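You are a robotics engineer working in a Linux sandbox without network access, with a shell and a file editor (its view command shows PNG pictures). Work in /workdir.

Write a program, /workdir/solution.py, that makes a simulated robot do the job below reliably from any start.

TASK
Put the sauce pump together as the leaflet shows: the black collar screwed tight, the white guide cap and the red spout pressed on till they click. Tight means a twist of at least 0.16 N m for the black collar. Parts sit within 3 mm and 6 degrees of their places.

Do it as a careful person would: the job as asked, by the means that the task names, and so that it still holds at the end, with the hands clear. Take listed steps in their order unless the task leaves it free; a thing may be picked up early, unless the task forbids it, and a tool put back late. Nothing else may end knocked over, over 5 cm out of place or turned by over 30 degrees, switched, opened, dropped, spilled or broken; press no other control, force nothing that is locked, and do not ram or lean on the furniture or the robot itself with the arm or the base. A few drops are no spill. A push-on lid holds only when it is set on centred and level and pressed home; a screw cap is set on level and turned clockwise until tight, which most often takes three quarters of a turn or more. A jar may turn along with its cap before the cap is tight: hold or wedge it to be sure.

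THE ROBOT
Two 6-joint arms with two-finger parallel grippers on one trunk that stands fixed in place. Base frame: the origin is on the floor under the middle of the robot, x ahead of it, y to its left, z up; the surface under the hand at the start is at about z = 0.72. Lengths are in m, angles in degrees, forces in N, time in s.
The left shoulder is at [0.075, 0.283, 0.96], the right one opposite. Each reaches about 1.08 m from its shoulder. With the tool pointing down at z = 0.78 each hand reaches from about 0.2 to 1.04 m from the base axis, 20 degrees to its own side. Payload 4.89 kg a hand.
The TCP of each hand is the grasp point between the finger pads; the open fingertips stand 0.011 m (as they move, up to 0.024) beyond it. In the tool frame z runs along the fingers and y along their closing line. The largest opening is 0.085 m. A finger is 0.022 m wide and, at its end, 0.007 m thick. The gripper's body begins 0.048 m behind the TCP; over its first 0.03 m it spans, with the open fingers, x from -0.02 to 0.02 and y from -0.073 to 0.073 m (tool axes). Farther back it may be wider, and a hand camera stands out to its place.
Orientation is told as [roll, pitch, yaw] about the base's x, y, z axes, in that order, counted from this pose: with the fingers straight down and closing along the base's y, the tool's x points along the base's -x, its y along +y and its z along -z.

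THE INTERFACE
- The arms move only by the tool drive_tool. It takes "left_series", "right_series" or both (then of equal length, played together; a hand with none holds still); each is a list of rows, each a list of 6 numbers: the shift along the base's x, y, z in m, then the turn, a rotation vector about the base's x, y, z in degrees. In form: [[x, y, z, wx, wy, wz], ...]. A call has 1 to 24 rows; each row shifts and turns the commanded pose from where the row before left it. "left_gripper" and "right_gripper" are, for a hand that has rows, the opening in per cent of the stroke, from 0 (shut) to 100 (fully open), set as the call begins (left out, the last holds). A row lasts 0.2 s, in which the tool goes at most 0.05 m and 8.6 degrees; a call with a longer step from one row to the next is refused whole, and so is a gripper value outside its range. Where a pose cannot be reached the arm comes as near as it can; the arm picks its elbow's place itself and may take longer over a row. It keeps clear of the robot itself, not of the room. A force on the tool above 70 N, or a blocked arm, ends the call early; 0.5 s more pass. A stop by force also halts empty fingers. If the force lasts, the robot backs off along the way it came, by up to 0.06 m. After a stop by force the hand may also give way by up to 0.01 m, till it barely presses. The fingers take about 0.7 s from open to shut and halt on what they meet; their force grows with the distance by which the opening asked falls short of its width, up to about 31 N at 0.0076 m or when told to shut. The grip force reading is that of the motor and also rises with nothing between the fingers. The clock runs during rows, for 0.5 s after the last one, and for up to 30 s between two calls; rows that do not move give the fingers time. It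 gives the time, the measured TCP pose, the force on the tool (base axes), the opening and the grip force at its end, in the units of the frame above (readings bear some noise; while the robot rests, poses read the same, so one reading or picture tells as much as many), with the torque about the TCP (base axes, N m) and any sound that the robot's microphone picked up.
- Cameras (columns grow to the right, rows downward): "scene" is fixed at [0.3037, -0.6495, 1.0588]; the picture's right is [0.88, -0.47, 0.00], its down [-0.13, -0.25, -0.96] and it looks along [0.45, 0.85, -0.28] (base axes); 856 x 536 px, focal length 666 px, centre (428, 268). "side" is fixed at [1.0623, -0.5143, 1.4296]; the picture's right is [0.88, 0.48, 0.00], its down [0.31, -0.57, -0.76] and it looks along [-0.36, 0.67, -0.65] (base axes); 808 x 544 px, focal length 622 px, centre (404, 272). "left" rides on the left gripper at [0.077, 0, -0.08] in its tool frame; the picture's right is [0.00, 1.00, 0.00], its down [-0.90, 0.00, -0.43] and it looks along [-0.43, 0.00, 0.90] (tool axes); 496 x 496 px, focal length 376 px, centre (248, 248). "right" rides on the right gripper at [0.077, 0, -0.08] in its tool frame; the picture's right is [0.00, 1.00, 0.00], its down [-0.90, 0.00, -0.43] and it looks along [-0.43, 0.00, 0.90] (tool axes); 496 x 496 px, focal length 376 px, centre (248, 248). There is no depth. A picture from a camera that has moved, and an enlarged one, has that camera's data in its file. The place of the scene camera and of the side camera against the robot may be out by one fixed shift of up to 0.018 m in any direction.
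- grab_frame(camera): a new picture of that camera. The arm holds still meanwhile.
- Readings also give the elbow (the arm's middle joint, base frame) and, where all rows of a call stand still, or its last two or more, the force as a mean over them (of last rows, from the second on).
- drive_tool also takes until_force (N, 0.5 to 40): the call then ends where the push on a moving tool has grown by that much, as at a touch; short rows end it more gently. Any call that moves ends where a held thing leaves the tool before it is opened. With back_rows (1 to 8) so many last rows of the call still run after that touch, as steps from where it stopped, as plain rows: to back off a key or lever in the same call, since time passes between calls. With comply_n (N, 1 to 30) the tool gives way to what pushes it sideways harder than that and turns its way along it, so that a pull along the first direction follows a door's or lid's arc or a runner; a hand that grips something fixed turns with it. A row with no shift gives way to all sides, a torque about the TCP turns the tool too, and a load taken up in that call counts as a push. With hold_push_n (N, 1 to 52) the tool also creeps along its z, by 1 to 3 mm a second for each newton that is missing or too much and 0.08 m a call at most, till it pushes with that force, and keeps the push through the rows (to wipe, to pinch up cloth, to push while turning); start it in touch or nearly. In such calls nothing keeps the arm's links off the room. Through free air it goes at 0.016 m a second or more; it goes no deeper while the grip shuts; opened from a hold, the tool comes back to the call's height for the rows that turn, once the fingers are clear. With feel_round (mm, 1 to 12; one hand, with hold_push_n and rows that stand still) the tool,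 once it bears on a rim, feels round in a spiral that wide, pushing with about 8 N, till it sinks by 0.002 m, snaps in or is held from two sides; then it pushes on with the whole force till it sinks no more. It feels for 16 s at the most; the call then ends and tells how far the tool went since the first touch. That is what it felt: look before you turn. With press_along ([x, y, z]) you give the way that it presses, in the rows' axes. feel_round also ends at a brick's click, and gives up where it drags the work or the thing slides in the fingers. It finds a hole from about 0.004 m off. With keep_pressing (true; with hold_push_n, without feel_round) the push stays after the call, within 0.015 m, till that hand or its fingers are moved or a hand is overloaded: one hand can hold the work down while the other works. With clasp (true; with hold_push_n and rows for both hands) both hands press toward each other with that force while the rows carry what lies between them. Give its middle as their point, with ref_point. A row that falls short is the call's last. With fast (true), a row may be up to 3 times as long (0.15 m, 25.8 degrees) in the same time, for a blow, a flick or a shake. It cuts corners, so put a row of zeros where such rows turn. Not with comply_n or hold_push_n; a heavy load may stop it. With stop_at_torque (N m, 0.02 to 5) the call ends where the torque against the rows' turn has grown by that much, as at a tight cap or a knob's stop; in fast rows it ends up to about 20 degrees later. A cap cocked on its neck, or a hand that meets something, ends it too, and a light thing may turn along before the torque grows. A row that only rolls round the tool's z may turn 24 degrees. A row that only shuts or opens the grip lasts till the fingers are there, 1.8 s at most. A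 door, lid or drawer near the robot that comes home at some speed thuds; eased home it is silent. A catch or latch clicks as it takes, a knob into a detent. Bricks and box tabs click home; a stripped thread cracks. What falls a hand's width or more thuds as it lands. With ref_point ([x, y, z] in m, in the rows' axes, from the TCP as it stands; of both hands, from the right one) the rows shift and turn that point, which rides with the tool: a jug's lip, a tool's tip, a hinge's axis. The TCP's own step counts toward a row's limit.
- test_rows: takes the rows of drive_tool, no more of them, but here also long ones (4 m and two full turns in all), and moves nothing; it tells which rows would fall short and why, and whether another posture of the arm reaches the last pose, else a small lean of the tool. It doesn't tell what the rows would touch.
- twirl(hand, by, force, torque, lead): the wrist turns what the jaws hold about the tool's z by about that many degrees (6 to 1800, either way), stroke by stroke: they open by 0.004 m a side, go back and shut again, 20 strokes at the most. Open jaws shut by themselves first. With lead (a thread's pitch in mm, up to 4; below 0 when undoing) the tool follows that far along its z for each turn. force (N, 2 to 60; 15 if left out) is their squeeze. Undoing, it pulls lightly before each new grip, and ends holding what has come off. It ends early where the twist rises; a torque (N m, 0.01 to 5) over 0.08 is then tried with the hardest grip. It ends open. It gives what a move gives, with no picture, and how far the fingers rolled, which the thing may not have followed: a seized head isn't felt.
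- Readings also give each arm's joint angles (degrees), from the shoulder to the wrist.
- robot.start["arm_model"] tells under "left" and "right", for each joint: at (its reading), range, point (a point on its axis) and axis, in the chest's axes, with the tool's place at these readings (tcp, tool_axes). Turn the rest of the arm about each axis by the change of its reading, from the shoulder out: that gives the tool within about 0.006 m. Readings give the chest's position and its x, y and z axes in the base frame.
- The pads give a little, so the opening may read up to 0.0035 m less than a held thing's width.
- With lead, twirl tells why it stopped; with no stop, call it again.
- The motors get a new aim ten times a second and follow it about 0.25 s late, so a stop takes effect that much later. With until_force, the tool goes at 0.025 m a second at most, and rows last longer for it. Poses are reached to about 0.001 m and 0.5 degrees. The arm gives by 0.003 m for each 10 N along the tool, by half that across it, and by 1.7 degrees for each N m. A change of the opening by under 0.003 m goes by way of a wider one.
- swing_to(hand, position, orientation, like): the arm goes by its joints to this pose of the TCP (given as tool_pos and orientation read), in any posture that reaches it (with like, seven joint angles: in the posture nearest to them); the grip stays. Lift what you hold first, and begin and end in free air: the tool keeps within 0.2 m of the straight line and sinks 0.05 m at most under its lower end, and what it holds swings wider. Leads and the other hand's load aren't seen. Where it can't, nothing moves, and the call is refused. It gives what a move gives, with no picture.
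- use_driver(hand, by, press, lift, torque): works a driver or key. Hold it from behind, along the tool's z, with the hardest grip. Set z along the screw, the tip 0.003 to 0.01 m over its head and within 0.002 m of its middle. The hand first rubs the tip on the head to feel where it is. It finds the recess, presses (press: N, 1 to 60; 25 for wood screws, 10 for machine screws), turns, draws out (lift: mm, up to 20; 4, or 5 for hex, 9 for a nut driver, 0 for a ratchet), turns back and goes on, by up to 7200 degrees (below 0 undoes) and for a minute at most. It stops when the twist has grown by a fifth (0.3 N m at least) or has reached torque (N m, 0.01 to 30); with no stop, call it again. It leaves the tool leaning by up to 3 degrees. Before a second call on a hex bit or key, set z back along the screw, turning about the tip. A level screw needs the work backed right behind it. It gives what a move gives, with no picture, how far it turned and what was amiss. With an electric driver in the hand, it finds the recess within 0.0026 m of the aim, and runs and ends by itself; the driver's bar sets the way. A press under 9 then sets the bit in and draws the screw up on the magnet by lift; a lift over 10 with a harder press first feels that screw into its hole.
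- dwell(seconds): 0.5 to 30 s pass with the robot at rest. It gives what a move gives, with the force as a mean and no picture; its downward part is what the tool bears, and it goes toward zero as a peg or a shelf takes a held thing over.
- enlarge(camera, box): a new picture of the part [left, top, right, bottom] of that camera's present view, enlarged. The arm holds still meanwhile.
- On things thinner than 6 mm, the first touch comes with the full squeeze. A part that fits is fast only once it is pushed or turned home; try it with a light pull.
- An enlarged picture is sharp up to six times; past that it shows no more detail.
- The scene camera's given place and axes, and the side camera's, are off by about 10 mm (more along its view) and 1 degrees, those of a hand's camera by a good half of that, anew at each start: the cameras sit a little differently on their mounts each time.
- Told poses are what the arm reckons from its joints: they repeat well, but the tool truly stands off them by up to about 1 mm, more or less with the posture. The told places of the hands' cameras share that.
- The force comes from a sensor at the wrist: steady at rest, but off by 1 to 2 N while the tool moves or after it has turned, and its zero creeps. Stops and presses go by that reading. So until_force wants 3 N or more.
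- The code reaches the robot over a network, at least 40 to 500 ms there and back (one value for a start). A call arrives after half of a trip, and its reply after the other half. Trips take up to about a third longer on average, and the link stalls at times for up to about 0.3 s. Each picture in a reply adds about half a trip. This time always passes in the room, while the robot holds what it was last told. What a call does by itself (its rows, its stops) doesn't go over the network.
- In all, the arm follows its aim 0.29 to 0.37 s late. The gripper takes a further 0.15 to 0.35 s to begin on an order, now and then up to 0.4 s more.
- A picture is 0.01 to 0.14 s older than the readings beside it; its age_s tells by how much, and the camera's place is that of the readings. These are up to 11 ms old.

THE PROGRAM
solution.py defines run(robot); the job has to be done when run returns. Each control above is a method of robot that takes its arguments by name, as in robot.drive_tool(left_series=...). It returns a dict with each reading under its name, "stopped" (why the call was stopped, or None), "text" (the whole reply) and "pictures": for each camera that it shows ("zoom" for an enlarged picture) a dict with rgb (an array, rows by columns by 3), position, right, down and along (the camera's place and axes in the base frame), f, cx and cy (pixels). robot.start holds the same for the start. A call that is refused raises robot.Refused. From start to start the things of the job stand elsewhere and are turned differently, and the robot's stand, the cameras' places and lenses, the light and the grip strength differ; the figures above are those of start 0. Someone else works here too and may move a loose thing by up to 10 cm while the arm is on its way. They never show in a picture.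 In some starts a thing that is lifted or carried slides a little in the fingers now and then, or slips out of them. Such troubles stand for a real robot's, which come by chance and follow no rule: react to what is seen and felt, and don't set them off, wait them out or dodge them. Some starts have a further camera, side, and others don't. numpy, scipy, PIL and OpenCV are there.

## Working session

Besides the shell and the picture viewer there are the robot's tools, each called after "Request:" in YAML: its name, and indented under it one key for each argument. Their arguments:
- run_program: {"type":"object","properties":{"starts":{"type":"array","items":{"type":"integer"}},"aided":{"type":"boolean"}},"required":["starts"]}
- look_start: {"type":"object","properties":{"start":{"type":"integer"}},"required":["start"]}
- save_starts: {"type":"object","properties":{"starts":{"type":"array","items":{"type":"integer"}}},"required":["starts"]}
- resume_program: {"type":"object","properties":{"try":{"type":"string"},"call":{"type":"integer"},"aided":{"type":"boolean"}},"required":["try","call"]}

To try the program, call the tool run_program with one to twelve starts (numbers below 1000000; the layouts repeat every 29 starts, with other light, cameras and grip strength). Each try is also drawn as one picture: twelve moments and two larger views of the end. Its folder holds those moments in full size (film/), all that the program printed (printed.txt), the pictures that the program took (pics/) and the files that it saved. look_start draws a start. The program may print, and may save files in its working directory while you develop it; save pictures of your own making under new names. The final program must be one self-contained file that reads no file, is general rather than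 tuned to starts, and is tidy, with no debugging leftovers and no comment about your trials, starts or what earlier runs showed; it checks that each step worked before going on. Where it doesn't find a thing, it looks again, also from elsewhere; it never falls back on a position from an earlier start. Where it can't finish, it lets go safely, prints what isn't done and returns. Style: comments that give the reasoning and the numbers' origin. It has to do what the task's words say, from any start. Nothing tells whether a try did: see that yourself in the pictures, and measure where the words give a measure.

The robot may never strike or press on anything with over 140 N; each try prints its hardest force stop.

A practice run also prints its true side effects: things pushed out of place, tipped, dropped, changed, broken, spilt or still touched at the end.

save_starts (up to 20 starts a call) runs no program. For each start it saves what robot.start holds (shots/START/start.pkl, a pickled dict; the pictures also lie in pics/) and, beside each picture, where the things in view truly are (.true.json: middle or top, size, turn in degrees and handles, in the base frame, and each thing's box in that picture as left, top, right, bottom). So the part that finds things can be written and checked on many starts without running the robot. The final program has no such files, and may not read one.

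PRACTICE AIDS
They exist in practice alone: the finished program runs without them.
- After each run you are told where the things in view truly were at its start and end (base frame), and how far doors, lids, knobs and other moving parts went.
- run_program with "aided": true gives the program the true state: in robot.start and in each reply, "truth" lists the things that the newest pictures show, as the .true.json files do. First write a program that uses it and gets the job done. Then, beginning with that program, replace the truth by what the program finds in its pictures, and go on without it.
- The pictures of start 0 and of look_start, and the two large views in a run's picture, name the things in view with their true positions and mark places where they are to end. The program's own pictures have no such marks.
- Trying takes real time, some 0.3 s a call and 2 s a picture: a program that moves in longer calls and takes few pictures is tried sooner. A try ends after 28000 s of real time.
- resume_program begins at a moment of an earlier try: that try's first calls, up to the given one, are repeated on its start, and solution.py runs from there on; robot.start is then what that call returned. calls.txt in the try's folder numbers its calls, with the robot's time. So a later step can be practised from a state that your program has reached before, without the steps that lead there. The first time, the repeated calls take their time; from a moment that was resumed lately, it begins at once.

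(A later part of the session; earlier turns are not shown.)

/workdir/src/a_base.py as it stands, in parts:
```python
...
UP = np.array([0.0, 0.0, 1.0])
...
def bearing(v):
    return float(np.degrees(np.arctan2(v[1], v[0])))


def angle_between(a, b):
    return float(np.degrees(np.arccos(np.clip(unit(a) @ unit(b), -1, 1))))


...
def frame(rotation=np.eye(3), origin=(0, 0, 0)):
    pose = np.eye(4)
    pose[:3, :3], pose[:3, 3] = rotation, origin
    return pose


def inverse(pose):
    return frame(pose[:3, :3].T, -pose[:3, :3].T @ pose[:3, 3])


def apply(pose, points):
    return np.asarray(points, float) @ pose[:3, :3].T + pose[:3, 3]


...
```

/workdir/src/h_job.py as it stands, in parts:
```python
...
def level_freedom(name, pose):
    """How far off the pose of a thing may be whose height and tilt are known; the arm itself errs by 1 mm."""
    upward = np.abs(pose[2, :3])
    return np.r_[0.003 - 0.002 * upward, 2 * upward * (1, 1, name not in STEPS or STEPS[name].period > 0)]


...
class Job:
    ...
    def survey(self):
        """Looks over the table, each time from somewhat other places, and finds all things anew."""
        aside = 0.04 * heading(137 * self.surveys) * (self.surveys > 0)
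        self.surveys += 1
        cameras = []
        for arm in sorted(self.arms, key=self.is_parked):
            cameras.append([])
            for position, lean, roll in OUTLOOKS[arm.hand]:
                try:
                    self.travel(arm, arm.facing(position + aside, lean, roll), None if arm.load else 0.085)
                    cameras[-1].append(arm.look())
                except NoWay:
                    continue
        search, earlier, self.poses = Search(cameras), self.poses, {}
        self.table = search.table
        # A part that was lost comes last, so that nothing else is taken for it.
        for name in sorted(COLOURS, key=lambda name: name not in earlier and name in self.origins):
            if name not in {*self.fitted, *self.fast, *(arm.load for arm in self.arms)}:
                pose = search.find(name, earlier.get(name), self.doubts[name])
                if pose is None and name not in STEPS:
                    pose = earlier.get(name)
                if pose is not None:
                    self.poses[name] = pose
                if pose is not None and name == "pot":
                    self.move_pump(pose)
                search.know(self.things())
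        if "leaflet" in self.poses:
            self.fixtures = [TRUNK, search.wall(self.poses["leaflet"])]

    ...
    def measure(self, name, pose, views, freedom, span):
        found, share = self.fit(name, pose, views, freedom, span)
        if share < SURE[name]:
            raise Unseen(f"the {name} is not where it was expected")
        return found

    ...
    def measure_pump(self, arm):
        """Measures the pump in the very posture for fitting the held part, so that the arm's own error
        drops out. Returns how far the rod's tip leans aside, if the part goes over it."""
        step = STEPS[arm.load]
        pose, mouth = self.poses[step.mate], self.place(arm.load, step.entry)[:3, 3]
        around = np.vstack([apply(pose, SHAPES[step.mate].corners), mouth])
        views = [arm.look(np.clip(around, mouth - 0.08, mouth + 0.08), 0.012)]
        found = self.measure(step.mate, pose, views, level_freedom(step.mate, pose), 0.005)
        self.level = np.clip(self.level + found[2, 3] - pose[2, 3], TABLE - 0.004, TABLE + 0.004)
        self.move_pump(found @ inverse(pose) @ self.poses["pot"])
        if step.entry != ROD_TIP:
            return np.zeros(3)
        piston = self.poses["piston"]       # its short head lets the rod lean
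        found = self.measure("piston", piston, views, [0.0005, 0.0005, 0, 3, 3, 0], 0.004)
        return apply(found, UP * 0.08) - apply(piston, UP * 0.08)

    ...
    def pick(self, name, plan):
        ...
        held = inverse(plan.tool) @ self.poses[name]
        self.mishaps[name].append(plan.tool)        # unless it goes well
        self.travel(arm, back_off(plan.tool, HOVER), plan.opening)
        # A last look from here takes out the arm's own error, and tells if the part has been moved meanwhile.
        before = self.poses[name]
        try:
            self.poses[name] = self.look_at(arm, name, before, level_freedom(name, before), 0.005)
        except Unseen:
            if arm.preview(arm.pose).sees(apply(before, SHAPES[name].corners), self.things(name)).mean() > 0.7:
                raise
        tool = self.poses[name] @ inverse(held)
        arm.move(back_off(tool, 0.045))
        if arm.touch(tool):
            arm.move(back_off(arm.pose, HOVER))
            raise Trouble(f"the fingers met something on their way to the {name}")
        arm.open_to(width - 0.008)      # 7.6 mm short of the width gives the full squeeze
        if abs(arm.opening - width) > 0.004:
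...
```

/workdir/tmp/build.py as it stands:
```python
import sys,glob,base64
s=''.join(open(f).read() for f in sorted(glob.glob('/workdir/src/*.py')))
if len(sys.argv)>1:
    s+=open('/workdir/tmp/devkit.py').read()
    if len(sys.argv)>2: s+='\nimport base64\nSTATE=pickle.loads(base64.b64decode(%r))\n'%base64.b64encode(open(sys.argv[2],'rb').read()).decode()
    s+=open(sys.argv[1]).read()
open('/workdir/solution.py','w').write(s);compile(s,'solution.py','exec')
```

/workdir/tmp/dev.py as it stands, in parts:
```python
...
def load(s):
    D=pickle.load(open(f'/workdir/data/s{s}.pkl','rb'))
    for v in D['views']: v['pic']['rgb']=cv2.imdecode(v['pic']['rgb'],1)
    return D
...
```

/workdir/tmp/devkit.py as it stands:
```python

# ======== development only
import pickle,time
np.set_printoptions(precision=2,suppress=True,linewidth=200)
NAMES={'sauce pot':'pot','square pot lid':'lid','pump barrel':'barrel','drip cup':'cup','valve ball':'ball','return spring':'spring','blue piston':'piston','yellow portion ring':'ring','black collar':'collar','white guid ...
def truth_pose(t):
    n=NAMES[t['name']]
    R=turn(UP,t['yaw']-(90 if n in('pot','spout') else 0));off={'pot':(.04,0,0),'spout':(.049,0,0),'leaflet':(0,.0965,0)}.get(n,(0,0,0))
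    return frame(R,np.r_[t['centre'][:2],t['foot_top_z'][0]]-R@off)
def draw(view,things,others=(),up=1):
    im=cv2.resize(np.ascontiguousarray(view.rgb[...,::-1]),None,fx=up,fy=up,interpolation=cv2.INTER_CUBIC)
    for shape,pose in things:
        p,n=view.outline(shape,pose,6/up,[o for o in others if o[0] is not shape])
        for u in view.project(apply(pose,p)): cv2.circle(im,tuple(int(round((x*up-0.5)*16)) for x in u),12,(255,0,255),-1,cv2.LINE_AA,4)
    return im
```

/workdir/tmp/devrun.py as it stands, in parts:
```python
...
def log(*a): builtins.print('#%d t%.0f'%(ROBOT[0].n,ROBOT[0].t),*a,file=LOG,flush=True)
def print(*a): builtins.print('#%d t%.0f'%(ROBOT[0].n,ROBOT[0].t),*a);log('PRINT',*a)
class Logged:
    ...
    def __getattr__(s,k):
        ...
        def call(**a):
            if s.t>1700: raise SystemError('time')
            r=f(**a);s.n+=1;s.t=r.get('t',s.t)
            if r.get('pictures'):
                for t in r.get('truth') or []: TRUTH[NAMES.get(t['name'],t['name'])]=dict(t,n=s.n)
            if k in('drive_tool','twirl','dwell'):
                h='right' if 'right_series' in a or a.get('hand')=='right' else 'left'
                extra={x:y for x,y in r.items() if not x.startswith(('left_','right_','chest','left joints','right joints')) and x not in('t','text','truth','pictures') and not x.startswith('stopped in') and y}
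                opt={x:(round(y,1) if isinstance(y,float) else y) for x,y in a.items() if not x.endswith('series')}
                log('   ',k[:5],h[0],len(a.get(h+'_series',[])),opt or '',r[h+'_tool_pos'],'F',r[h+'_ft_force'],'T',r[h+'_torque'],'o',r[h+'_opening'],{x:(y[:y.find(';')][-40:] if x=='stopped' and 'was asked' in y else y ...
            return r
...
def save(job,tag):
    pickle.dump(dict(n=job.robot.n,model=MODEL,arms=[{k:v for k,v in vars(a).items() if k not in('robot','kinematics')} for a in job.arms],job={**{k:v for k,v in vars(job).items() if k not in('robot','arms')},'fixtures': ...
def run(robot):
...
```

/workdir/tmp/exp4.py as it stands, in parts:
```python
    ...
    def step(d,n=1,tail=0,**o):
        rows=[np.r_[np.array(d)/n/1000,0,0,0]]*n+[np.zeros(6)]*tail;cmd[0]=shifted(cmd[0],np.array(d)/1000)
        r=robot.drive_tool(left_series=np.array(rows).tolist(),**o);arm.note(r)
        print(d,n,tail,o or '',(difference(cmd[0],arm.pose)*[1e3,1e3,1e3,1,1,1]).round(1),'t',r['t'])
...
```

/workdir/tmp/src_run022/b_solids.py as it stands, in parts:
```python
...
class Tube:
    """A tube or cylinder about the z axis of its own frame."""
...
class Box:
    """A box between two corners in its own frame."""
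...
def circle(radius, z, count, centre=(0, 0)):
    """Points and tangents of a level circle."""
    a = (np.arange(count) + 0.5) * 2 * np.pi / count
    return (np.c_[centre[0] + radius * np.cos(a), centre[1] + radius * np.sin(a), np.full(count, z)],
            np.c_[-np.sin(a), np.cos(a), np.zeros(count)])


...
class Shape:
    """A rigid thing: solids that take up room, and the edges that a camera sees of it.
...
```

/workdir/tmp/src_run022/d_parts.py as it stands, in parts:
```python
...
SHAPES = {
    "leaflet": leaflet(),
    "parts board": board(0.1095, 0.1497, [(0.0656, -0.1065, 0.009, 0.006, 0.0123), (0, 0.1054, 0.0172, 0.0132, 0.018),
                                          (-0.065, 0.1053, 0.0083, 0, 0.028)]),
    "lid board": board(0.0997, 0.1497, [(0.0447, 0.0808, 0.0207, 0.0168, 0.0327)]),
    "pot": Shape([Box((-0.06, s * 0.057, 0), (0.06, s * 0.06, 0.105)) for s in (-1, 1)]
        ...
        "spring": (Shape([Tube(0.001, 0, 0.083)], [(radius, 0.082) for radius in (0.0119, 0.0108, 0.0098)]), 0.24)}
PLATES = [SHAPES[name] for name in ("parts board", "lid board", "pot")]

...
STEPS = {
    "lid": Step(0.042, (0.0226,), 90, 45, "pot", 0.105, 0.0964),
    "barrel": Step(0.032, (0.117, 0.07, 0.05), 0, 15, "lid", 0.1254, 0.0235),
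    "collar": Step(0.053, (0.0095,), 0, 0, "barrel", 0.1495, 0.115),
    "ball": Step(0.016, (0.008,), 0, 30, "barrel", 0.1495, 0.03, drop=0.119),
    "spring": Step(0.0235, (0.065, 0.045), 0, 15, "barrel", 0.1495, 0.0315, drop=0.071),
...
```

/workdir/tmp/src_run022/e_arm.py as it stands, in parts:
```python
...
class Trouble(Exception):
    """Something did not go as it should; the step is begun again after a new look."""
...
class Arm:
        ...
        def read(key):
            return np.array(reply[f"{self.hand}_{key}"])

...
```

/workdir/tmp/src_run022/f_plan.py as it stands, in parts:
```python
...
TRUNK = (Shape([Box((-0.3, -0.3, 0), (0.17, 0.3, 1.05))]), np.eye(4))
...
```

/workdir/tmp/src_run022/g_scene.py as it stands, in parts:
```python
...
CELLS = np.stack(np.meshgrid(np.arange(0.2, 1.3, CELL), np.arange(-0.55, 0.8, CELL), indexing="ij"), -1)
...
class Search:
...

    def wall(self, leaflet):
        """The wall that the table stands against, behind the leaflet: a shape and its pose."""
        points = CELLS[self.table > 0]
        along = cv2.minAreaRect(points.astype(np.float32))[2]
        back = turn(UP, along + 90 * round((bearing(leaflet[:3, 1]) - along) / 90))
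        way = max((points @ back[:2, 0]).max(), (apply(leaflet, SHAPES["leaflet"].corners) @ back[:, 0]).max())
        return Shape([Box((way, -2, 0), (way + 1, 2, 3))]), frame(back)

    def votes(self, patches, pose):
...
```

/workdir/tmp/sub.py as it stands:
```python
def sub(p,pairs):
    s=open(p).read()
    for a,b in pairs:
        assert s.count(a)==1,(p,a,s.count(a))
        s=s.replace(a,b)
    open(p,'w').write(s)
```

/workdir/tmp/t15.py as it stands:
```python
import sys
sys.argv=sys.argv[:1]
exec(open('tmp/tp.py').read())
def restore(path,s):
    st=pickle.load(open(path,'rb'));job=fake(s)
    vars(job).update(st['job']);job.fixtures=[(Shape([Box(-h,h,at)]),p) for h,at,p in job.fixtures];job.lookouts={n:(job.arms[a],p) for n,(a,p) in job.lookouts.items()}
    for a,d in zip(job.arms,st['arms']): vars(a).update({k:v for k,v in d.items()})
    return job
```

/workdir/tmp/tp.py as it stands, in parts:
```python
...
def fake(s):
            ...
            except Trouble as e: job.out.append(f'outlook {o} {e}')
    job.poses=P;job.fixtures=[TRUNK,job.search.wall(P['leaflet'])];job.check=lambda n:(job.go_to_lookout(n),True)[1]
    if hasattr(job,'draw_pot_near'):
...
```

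View /workdir/tmp/m.jpg

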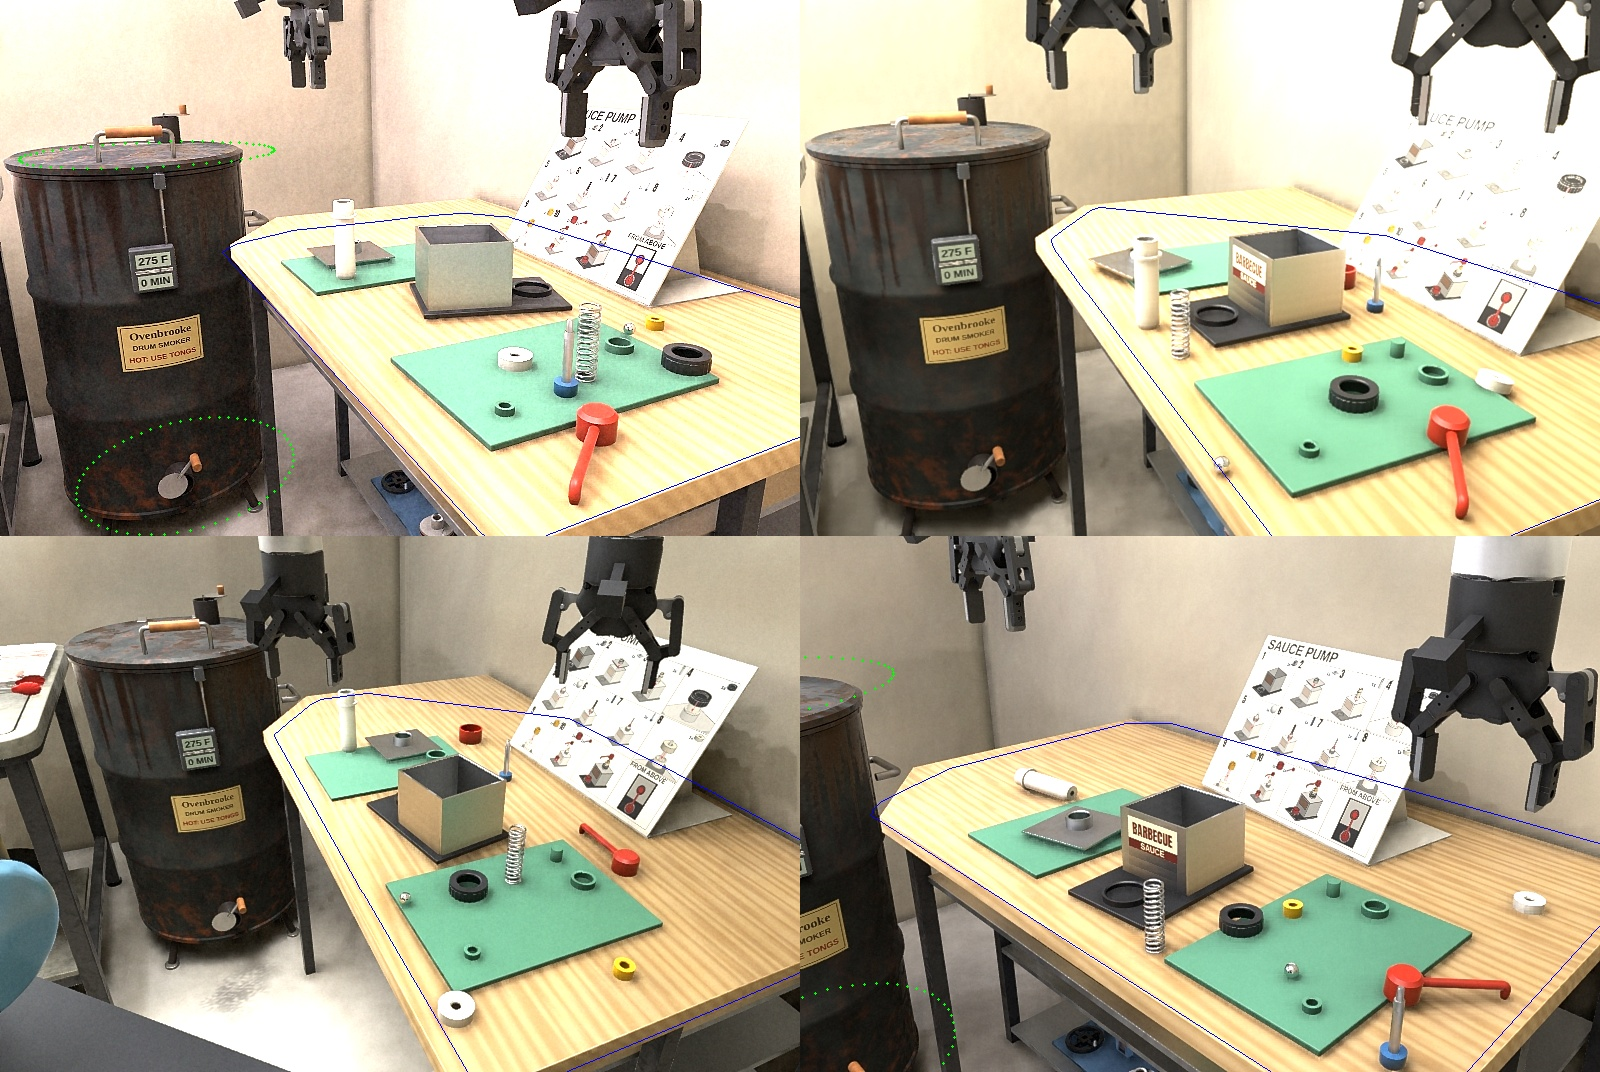

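```bash
cd /workdir && export OMP_NUM_THREADS=1 OPENBLAS_NUM_THREADS=1 && cat > tmp/t18.py <<'E'
exec(open('tmp/t15.py').read())
import os
if not os.path.exists('tmp/tables.pkl'):
    T={}
    for s in range(20):
        job=fake(s);shape,back=job.search.wall(job.poses['leaflet']);pts=CELLS[job.table>0]@back[:2,:2]
        T[s]=(back,pts.min(0),pts.max(0),{n:(p[:2,3]@back[:2,:2]-pts.min(0)) for n,p in job.poses.items()})
    pickle.dump(T,open('tmp/tables.pkl','wb'))
T=pickle.load(open('tmp/tables.pkl','rb'));ims=[]
for s,(b,lo,hi,pp) in T.items(): print(s,round(bearing(b[:3,0]),1),lo.round(3),(hi-lo).round(3),'leftmost part',max((round(v[1],2),round(v[0],2),n) for n,v in pp.items()))
c=np.array(eval(open('tmp/drum.txt').read()))
for s,cam in ((0,'scene'),(4,'scene'),(10,'scene'),(1,'scene'),(12,'scene'),(7,'scene')):
    pic=pickle.load(open(f'shots/{s}/start.pkl','rb'))['pictures'][cam];Rm=np.array([pic[k] for k in('right','down','along')]);back,lo,hi,_=T[s]
    def pr(p): q=(p-pic['position'])@Rm.T;return np.c_[pic['cx']+pic['f']*q[:,0]/q[:,2],pic['cy']+pic['f']*q[:,1]/q[:,2]]
    im=np.clip(pic['rgb'][...,::-1]*1.6,0,255).astype(np.uint8).copy()
    for r,z in((c[2],0.06),(c[2],c[3]),(c[4],c[5])):
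        for u in pr(apply(back,circle(r,z,90,lo+c[:2])[0])): cv2.circle(im,tuple(u.astype(int)),2,(0,255,0),-1)
    ims.append(cv2.resize(im,(600,400)))
cv2.imwrite('tmp/m.jpg',np.vstack([np.hstack(ims[:3]),np.hstack(ims[3:])]))
E
echo "[-.11,1.33,.29,.89,.22,1.0]" > tmp/drum.txt; python3 tmp/t18.py
```

```text
0 0.0 [ 0.54 -0.31] [0.7  1.11] leftmost part (np.float64(0.76), np.float64(0.17), 'lid')
1 -45.0 [0.24 0.09] [0.7 1.2] leftmost part (np.float64(0.79), np.float64(0.28), 'cup')
2 -45.0 [0.2  0.14] [0.7 1.2] leftmost part (np.float64(0.88), np.float64(0.31), 'barrel')
3 0.0 [ 0.59 -0.26] [0.71 1.06] leftmost part (np.float64(0.84), np.float64(0.28), 'barrel')
4 -44.6 [0.3  0.18] [0.7  1.19] leftmost part (np.float64(0.74), np.float64(0.13), 'lid')
5 -45.0 [0.2  0.14] [0.7 1.2] leftmost part (np.float64(0.78), np.float64(0.15), 'lid')
6 -45.0 [0.2  0.14] [0.7 1.2] leftmost part (np.float64(0.72), np.float64(0.09), 'lid')
7 -45.0 [0.3  0.14] [0.7 1.2] leftmost part (np.float64(0.73), np.float64(0.26), 'cup')
8 0.0 [ 0.54 -0.31] [0.71 1.11] leftmost part (np.float64(0.8), np.float64(0.35), 'barrel')
9 -44.6 [0.3  0.18] [0.7  1.19] leftmost part (np.float64(0.76), np.float64(0.28), 'cup')
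10 -45.0 [0.2  0.14] [0.7 1.2] leftmost part (np.float64(0.8), np.float64(0.15), 'barrel')
11 0.0 [ 0.54 -0.31] [0.71 1.11] leftmost part (np.float64(0.8), np.float64(0.12), 'lid')
12 -44.6 [0.25 0.18] [0.7  1.21] leftmost part (np.float64(0.81), np.float64(0.17), 'lid')
13 0.0 [ 0.54 -0.31] [0.7  1.11] leftmost part (np.float64(0.83), np.float64(0.27), 'barrel')
14 -45.0 [0.2  0.14] [0.7 1.2] leftmost part (np.float64(0.81), np.float64(0.12), 'lid')
15 -44.6 [0.25 0.14] [0.7 1.2] leftmost part (np.float64(0.85), np.float64(0.23), 'barrel')
16 -44.6 [0.25 0.13] [0.7 1.2] leftmost part (np.float64(0.76), np.float64(0.22), 'lid')
17 0.0 [ 0.54 -0.31] [0.71 1.11] leftmost part (np.float64(0.73), np.float64(0.5), 'barrel')
18 -45.0 [0.2  0.14] [0.7 1.2] leftmost part (np.float64(0.76), np.float64(0.43), 'barrel')
19 -45.0 [0.25 0.09] [0.69 1.2 ] leftmost part (np.float64(0.77), np.float64(0.12), 'lid')
```

View /workdir/tmp/m.jpg

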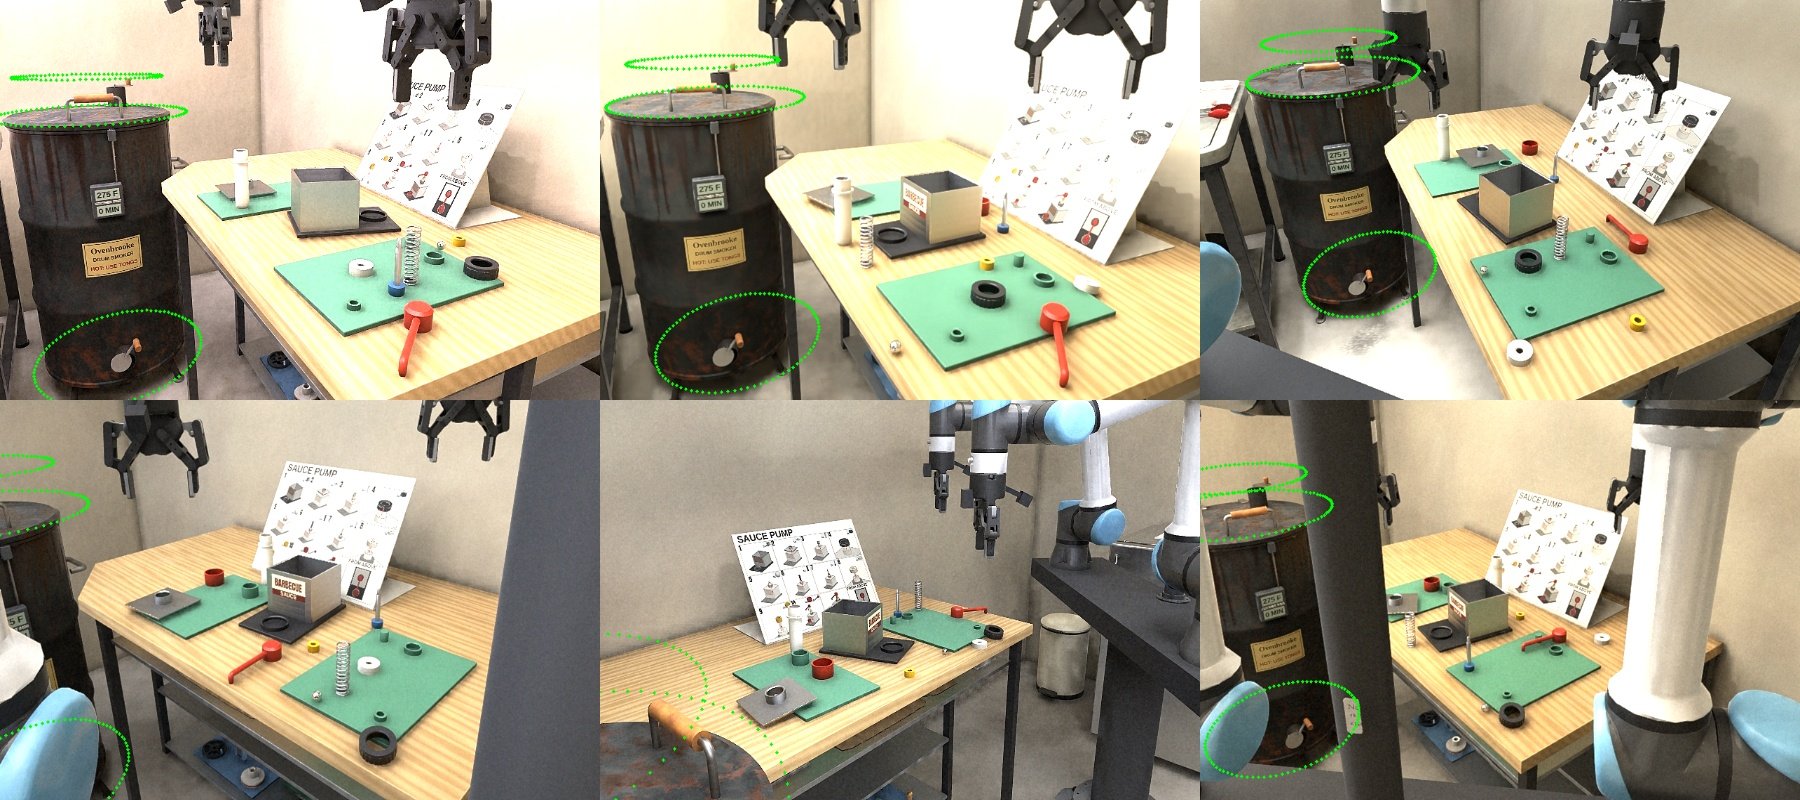

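```bash
cd /workdir && python3 - <<'E'
exec(open('tmp/sub.py').read())
sub('src/g_scene.py',[('''    def wall(self, leaflet):
        """The wall that the table stands against, behind the leaflet: a shape and its pose."""
''','''    def room(self, leaflet):
        """The wall behind the leaflet and the smoker at the table's left end: a shape and its pose each."""
'''),
("""        return Shape([Box((way, -2, 0), (way + 1, 2, 3))]), frame(back)
""","""        corner = back @ np.r_[(points @ back[:2, :2]).min(0), 0]
        return [(Shape([Box((way, -2, 0), (way + 1, 2, 3))]), frame(back)), (SMOKER, frame(back, corner))]
""")])
sub('src/d_parts.py',[("""PLATES = [""","""# The drum smoker with its handle and chimney, and 3 cm to spare, from the table's near right corner.
SMOKER = Shape([Tube(radius, 0, height, at=frame(origin=(-0.14, 1.35, 0))) for radius, height in ((0.33, 0.92), (0.27, 1.02))])
PLATES = [""")])
sub('src/h_job.py',[("[TRUNK, search.wall(self.poses[\"leaflet\"])]","[TRUNK, *search.room(self.poses[\"leaflet\"])]"),
(".mean() > 0.7:",".mean() > 0.4:"),
("""        found = self.measure(step.mate, pose, views, level_freedom(step.mate, pose), 0.005)
""","""        freedom = level_freedom(step.mate, pose)
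        try:
            found = self.measure(step.mate, pose, views, freedom, 0.005)
        except Unseen:      # the pot turns a little as the collar is tightened
            found = self.measure(step.mate, pose, views, freedom * (3, 3, 1, 1, 1, 3), 0.012)
""")])
sub('tmp/tp.py',[("job.fixtures=[TRUNK,job.search.wall(P['leaflet'])]","job.fixtures=[TRUNK,*job.search.room(P['leaflet'])]")])
sub('tmp/devrun.py',[("'fixtures':[(s.solids[0].half,s.solids[0].at,p) for s,p in job.fixtures]","'fixtures':[(getattr(s.solids[0],'half',None),s.solids[0].at,p) for s,p in job.fixtures]"),
("job.fixtures=[(Shape([Box(-h,h,at)]),p) for h,at,p in job.fixtures]","job.fixtures=[(SMOKER if h is None else Shape([Box(-h,h,at)]),p) for h,at,p in job.fixtures]")])
sub('tmp/t15.py',[("job.fixtures=[(Shape([Box(-h,h,at)]),p) for h,at,p in job.fixtures]","job.fixtures=[(SMOKER if h is None else Shape([Box(-h,h,at)]),p) for h,at,p in job.fixtures]")])
E
show(){ echo "=== $1 $2"; grep -n -B$3 -A$4 "PRINT $2" runs/022_start$1/log.txt | grep -v "'left_gripper': 100.0\|'right_gripper': 100.0" | cut -c1-250 | sed 's/SURVEY.*/SURVEY/' | head -${5:-60}; }; show 16 cup 4 24; show 7 cup 4 24; show 6 barrel 4 24; show 6 spout 4 24
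```

```text
=== 16 cup
249-#225 t620     drive l 9 {'until_force': 5} [0.819, 0.3056, 0.7603] F [0.3, 0.4, -0.6] T [-0.06, 0.04, -0.01] o 0.0673 
250-#226 t622     drive l 1 {'left_gripper': 50.6} [0.819, 0.3056, 0.7604] F [0.6, 0.2, -0.3] T [-0.03, 0.07, -0.01] o 0.05 
251-#227 t623     drive l 3  [0.8189, 0.3057, 0.78] F [0.0, 0.7, -0.9] T [-0.1, 0.01, -0.01] o 0.05 
252-#228 t628     drive l 24  [0.8716, 0.1416, 0.9073] F [2.4, 1.4, 1.3] T [-0.19, 0.35, -0.03] o 0.0462 {'stopped': 'stopped in row 15 (left hand): the held thing left the tool; the commanded pose is now the measured one', 'heard': 'thud'}
253:#228 t628 PRINT cup: the cup slipped out of the fingers
254-#229 t629     drive l 1 {'left_gripper': 63.8} [0.8717, 0.1427, 0.9077] F [1.9, 1.4, 1.5] T [-0.18, 0.27, -0.04] o 0.0544 
255-#230 t631     drive l 7  [0.8715, 0.1426, 1.0001] F [1.6, 1.3, 0.8] T [-0.16, 0.25, -0.04] o 0.0544 
262-#242 t661     drive l 22  [0.4193, 0.4201, 1.0996] F [0.7, 0.7, 0.1] T [-0.08, 0.12, -0.01] o 0.0853 
267-#250 t676 SURVEY
268-#251 t698     drive r 24  [0.45, -0.4061, 1.1099] F [0.3, -0.3, -0.3] T [0.07, 0.01, -0.03] o 0.0853 
269-#252 t700     drive r 4  [0.4205, -0.4201, 1.1002] F [0.2, 0.0, -0.1] T [0.0, -0.03, -0.02] o 0.0853 
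271-#254 t705 FIT f059 check cup share 0.33 moved [ 0.8 -5.5 -5.6  4.6 -0.9 -0. ] at [873.1   0.3 724.4] ERR [  12.8 -210.9   -3.7] tilt 5 true 0 0.8s
272-#254 t705 FIT f060 check cup share 0.34 moved [ 3.8 -9.  -9.5  2.5 -0.1  0. ] at [876.   -3.3 728.5] ERR [  16.  -213.9    0.5] tilt 3 true 0 1.1s
273-#254 t705 CHECK cup False
276-#258 t713 FIT f061 inspect cup share 0.82 moved [-0.4  0.1  0.2  0.3  0.2  0. ] at [860.  209.4 727.8] ERR [-0.1 -0.6 -0.2] tilt 0 true 0 0.9s
277-#258 t713 FIT f062 inspect cup share 0.82 moved [-0.  -0.  -0.2  0.  -0.   0. ] at [859.9 209.4 727.8] ERR [-0.1 -0.6 -0.2] tilt 0 true 0 0.7s
=== 7 cup
304-#283 t861 FIT f067 measure_load cup share 0.80 moved [ 0.   0.8 -0.9  0.1 -0.   0. ] at [738.5 134.7 791.9] ERR [-0.5 -0.3 -0.1] tilt 0 true 0 1.0s
305-#284 t861 FIT f068 measure_pump pot share 0.78 moved [-1.3 -0.6  0.2  0.  -0.   0.1] at [800.9  44.9 720.2] ERR [-0.6  0.3  0.7] tilt 0 true 0 yaw 0.1 0.8s
306-#285 t864     drive l 1  [0.7382, 0.1397, 0.8257] F [-0.7, 0.0, 1.2] T [0.07, -0.15, 0.06] o 0.0504 
307-#286 t868     drive l 24 {'until_force': 6} [0.7382, 0.1396, 0.7899] F [0.4, 0.2, -0.1] T [-0.01, 0.06, -0.02] o 0.0429 {'stopped': 'stopped in row 12 (left hand): the held thing left the tool; the commanded pose is now the measured one'}
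308:#286 t868 PRINT cup: the cup slipped out of the fingers
309-#287 t869     drive l 1 {'left_gripper': 59.9} [0.7384, 0.1396, 0.7902] F [0.2, 0.0, 0.4] T [0.04, 0.04, 0.0] o 0.0509 
310-#288 t873     drive l 15  [0.7383, 0.1397, 1.0001] F [0.6, 0.2, -0.2] T [-0.04, 0.07, -0.06] o 0.0509 
317-#300 t906     drive l 22  [0.4197, 0.4207, 1.0993] F [4.3, 2.9, 1.3] T [-0.37, 0.67, 0.02] o 0.0848 
322-#308 t922 SURVEY
323-#309 t950     drive r 24  [0.4404, -0.4137, 1.1072] F [0.5, -0.4, -3.3] T [0.05, 0.15, -0.01] o 0.0851 
324-#310 t951     drive r 3  [0.42, -0.4198, 1.1006] F [1.0, -0.5, -2.9] T [0.06, 0.21, -0.02] o 0.0851 
325-#311 t956     drive l 19 {'left_gripper': 99.8} [0.7391, 0.1404, 0.8224] F [0.2, -0.1, 0.0] T [0.01, 0.01, -0.03] o 0.0848 
326-#312 t956 FIT f069 check cup share 0.80 moved [-0.4 -0.6  0.1 -0.  -0.1  0. ] at [736.9 133.2 730.1] ERR [-0.1  0.2  0.1] tilt 0 true 0 0.9s
327-#312 t956 CHECK cup True
328-#313 t956 FIT f070 check cup share 0.80 moved [-0.3 -0.7 -0.3 -0.  -0.   0. ] at [737.  133.  729.7] ERR [ 0.   0.  -0.3] tilt 0 true 0 0.7s
329-#313 t956 CHECK cup True
330-#313 t956 DONE cup
=== 6 barrel
49-#55 t177     drive l 10 {'until_force': 5} [0.9903, 0.1344, 0.7771] F [0.8, -0.4, 0.5] T [0.05, 0.12, 0.02] o 0.0485 
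50-#56 t180     drive l 1 {'left_gripper': 28.2} [0.9903, 0.1344, 0.7773] F [0.1, -0.6, 0.4] T [0.06, 0.03, 0.04] o 0.0307 
51-#57 t182     drive l 3  [0.9901, 0.1343, 0.7972] F [0.4, -1.0, -0.5] T [0.12, 0.07, 0.05] o 0.0307 
52-#58 t186     drive l 14  [0.8242, 0.3977, 0.8168] F [0.4, 0.3, -0.5] T [-0.07, 0.13, 0.0] o 0.0205 
53:#58 t186 PRINT barrel: the barrel slipped out of the fingers
54-#59 t187     drive l 1 {'left_gripper': 33.5} [0.8242, 0.3978, 0.8171] F [0.2, 0.2, -0.3] T [-0.06, 0.12, -0.01] o 0.0288 
55-#60 t191     drive l 13  [0.8243, 0.3979, 1.0002] F [-0.2, -0.1, 0.0] T [-0.04, 0.09, -0.02] o 0.0288 
62-#72 t224     drive l 22  [0.42, 0.42, 1.1013] F [0.3, -0.7, 0.9] T [0.06, 0.11, -0.02] o 0.0848 
67-#80 t241 SURVEY
68-#81 t267     drive r 24  [0.45, -0.4049, 1.109] F [0.3, -0.7, 0.4] T [0.13, 0.05, 0.03] o 0.0853 
69-#82 t269     drive r 4  [0.4198, -0.419, 1.1003] F [0.3, -0.2, 0.2] T [0.04, 0.04, 0.0] o 0.0853 
72-#86 t279 FIT f010 inspect barrel share 0.81 moved [-0.4 -0.7  2.  -0.1  0.2  0. ] at [837.  412.4 742.9] ERR [-1.2 -0.2 -0.3] tilt 90 true 90 1.3s
73-#86 t279 PLAN barrel ('left', 'cost 9.5 lean 60', 0.048, False) 2.6s
74-#87 t285     drive l 6 {'left_gripper': 56.5} [0.8823, 0.4844, 0.8151] F [0.8, -0.4, -0.1] T [-0.09, 0.31, -0.1] o 0.048 
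75-#88 t285 FIT f011 pick barrel share 0.86 moved [ 0.  -0.2 -0.3 -0.  -0.  -0.1] at [837.  412.3 742.6] ERR [-1.1 -0.5 -0.6] tilt 90 true 90 0.6s
76-#89 t288     drive l 1  [0.8795, 0.4769, 0.8021] F [1.4, 0.4, -1.0] T [-0.25, 0.41, -0.12] o 0.048 
77-#90 t291     drive l 9 {'until_force': 5} [0.8706, 0.4531, 0.7644] F [-0.4, -0.1, -0.1] T [0.05, -0.06, 0.04] o 0.048 
=== 6 spout
307-#285 t858     drive l 10 {'until_force': 5} [0.6327, -0.0575, 0.754] F [-0.4, 1.2, 0.2] T [-0.18, -0.03, 0.01] o 0.054 
308-#286 t861     drive l 1 {'left_gripper': 35.3} [0.6327, -0.0575, 0.754] F [0.0, 1.5, 0.1] T [-0.19, 0.01, -0.01] o 0.0372 
309-#287 t862     drive l 3  [0.6327, -0.0577, 0.7746] F [-0.8, 0.4, -0.6] T [-0.07, -0.09, 0.0] o 0.0372 
310-#288 t864     drive l 17  [0.6336, -0.0576, 0.8005] F [-0.8, 1.2, 0.0] T [-0.16, -0.11, 0.01] o 0.0305 {'stopped': 'stopped in row 3 (left hand): the held thing left the tool; the commanded pose is now the measured one'}
311:#288 t864 PRINT spout: the spout slipped out of the fingers
312-#289 t866     drive l 1 {'left_gripper': 45.3} [0.6331, -0.0576, 0.7997] F [0.1, 0.8, -0.1] T [-0.1, 0.02, 0.0] o 0.0385 
313-#290 t870     drive l 14  [0.6328, -0.0579, 0.9986] F [-0.1, 0.7, -0.4] T [-0.09, 0.01, 0.0] o 0.0385 
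320-#302 t903     drive l 22  [0.4204, 0.42, 1.1] F [-0.2, 0.8, -0.2] T [-0.07, -0.08, -0.01] o 0.0853 
325-#310 t920 SURVEY
326-#311 t939     drive r 24  [0.4408, -0.4131, 1.107] F [0.6, -0.4, 0.5] T [0.07, 0.11, 0.01] o 0.0853 
327-#312 t940     drive r 3  [0.4199, -0.4201, 1.1] F [-0.1, -0.1, 0.5] T [0.02, 0.01, 0.01] o 0.0853 
329-#314 t945 FIT f072 check spout share 0.07 moved [ 0.1 -0.1 -0.1 -0.  -0.  -0.3] at [748.  113.3 907.4] ERR [ 43.9 176.3 179.9] tilt 0 true 1 yaw 1.0 0.8s
330-#314 t945 FIT f073 check spout share 0.11 moved [-1.  -0.7  1.5  0.6  1.7 -0.2] at [746.8 112.6 917. ] ERR [ 43.1 175.5 190.8] tilt 2 true 1 yaw 1.0 0.8s
331-#314 t945 CHECK spout False
334-#318 t956 FIT f074 inspect spout share 0.82 moved [-1.5 -0.4 -0.1 -0.8 -0.   0.1] at [633.  -57.6 728.3] ERR [-1.3  0.1 -0.2] tilt 1 true 1 yaw 0.1 1.1s
335-#318 t956 FIT f075 inspect spout share 0.70 moved [ 0.1  0.1  0.2 -0.   0.  -0.7] at [633.3 -57.3 728.2] ERR [-0.9 -0.2  0.7] tilt 0 true 1 yaw -0.6 0.8s
```

```bash
cd /workdir && export OMP_NUM_THREADS=1 OPENBLAS_NUM_THREADS=1 && cat > tmp/devdrop_tail.py <<'E'

# ======== practice drops
import zlib
DROP=dict(rng=None,plan=None,last=None)
def wrapfollow(f):
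    def follow(self,poses,opening=None,**options):
        if DROP['rng'] is None:
            DROP['rng']=rng=np.random.default_rng(zlib.crc32(self.robot.start['pictures']['scene']['rgb'].tobytes()) if 'scene' in self.robot.start.get('pictures',{}) else 1)
            DROP['plan']={} if globals().get('STATE') else {n:('carry' if rng.random()<.7 else 'lower') for n in rng.choice(list(STEPS),NDROP,replace=False)}
            log('DROPS',DROP['plan'])
        rng=DROP['rng'];name=self.load;caller=sys._getframe(1).f_code.co_name
        if name and DROP['plan'].get(name)=={'go':'carry','lower':'lower'}.get(caller,0):
            del DROP['plan'][name];k=int(rng.integers(1,len(poses)) if caller=='go' else rng.integers(1,12)) if len(poses)>1 else 1
            f(self,poses[:k],opening,**options);self.load=None;self.heard=''
            f(self,poses[k:k+3] or [self.aim],STEPS[name].width+.008);self.robot.dwell(seconds=1)
            DROP['last']=name;log('DROPPED',name,caller,k,len(poses),'from',(self.pose@self.held)[:3,3].round(3))
            raise Trouble(f'the {name} was let fall')
        return f(self,poses,opening,**options)
    return follow
Arm.follow=wrapfollow(Arm.follow)
def wrapsurvey(f):
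    def survey(self):
        f(self);n=DROP['last']
        if n and n not in self.fitted:
            t=TRUTH.get(n);rel=None if t is None else apply(inverse(self.poses['pot']),t['centre']).round(3)
            log('LANDED',n,t and (t['centre'],'tilt',t['tilt'],'seen at',t['n'],'rel pot',rel.tolist()),'found',n in self.poses and (apply(self.poses[n],SHAPES[n].middle).round(3).tolist(),round(angle_between(self.poses[n][:3,2],UP))))
            DROP['count']=DROP.get('count',0)+1 if DROP.get('who')==n else 1;DROP['who']=n
            if DROP['count']>=3: raise SystemError('gave up on '+n)
    return survey
Job.survey=wrapsurvey(Job.survey)
NDROP=5
E
sed -i 's/if s.t>1700/if s.t>2600/' tmp/devrun.py; cat tmp/devrun.py tmp/devdrop_tail.py > tmp/devdrop.py; (python3 tmp/tp.py 13 14 8 0 3 > tmp/o0.txt 2>&1 &) ; python3 tmp/tp.py 2 11 16 17 ; sleep 15; cat tmp/o0.txt; python3 tmp/build.py tmp/devdrop.py
```

```text
2 lid:l0/1 barr:l30/6 l0/1 coll:l0/1 ball:l15/5 spri:r60/9 l0/0 pist:l0/0 cap:l0/2 ring:l0/1 cup:l15/2 spou:r0/2  1586 49s
11 lid:l0/1 barr:l15/2 coll:l0/1 ball:l0/2 spri:r0/3 l15/1 pist:l15/1 cap:r0/5 l15/3 ring:r15/6 l15/3 cup:l0/1 spou:l15/2  1779 50s
16 lid:l0/2 barr:l0/1 coll:l0/1 ball:l15/3 spri:l0/1 pist:l0/0 cap:l0/2 ring:l0/2 cup:l45/7 l0/3 spou:l0/1  1369 33s
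17 lid:l0/1 barr:l15/4 coll:r0/4 l0/1 ball:l0/2 spri:l0/0 pist:l0/0 cap:l15/3 ring:l0/1 cup:l0/2 spou:l0/1  1464 26s
13 lid:l0/1 barr:l60/8 l0/1 coll:l0/1 ball:l0/2 spri:l0/0 pist:l0/0 cap:r30/7 l0/2 ring:l0/1 cup:l0/1 spou:l15/3  1545 46s
14 lid:l0/1 barr:l0/1 coll:l0/1 ball:l0/2 spri:l60/9 l0/0 pist:l90/19 l30/17 l0/0 cap:l0/2 ring:l0/2 cup:l15/4 l0/1 spou:l0/1  1592 65s
8 lid:l0/1 barr:l0/1 coll:l0/1 ball:l0/1 spri:l0/1 pist:l15/1 cap:l15/3 ring:l0/2 cup:l0/1 spou:r0/4 l0/1  1476 26s
0 lid:l0/1 barr:l0/1 coll:r15/6 l0/1 ball:r15/3 spri:l0/1 pist:l0/0 cap:l0/2 ring:r15/5 cup:l0/2 spou:l0/2  1674 23s
```

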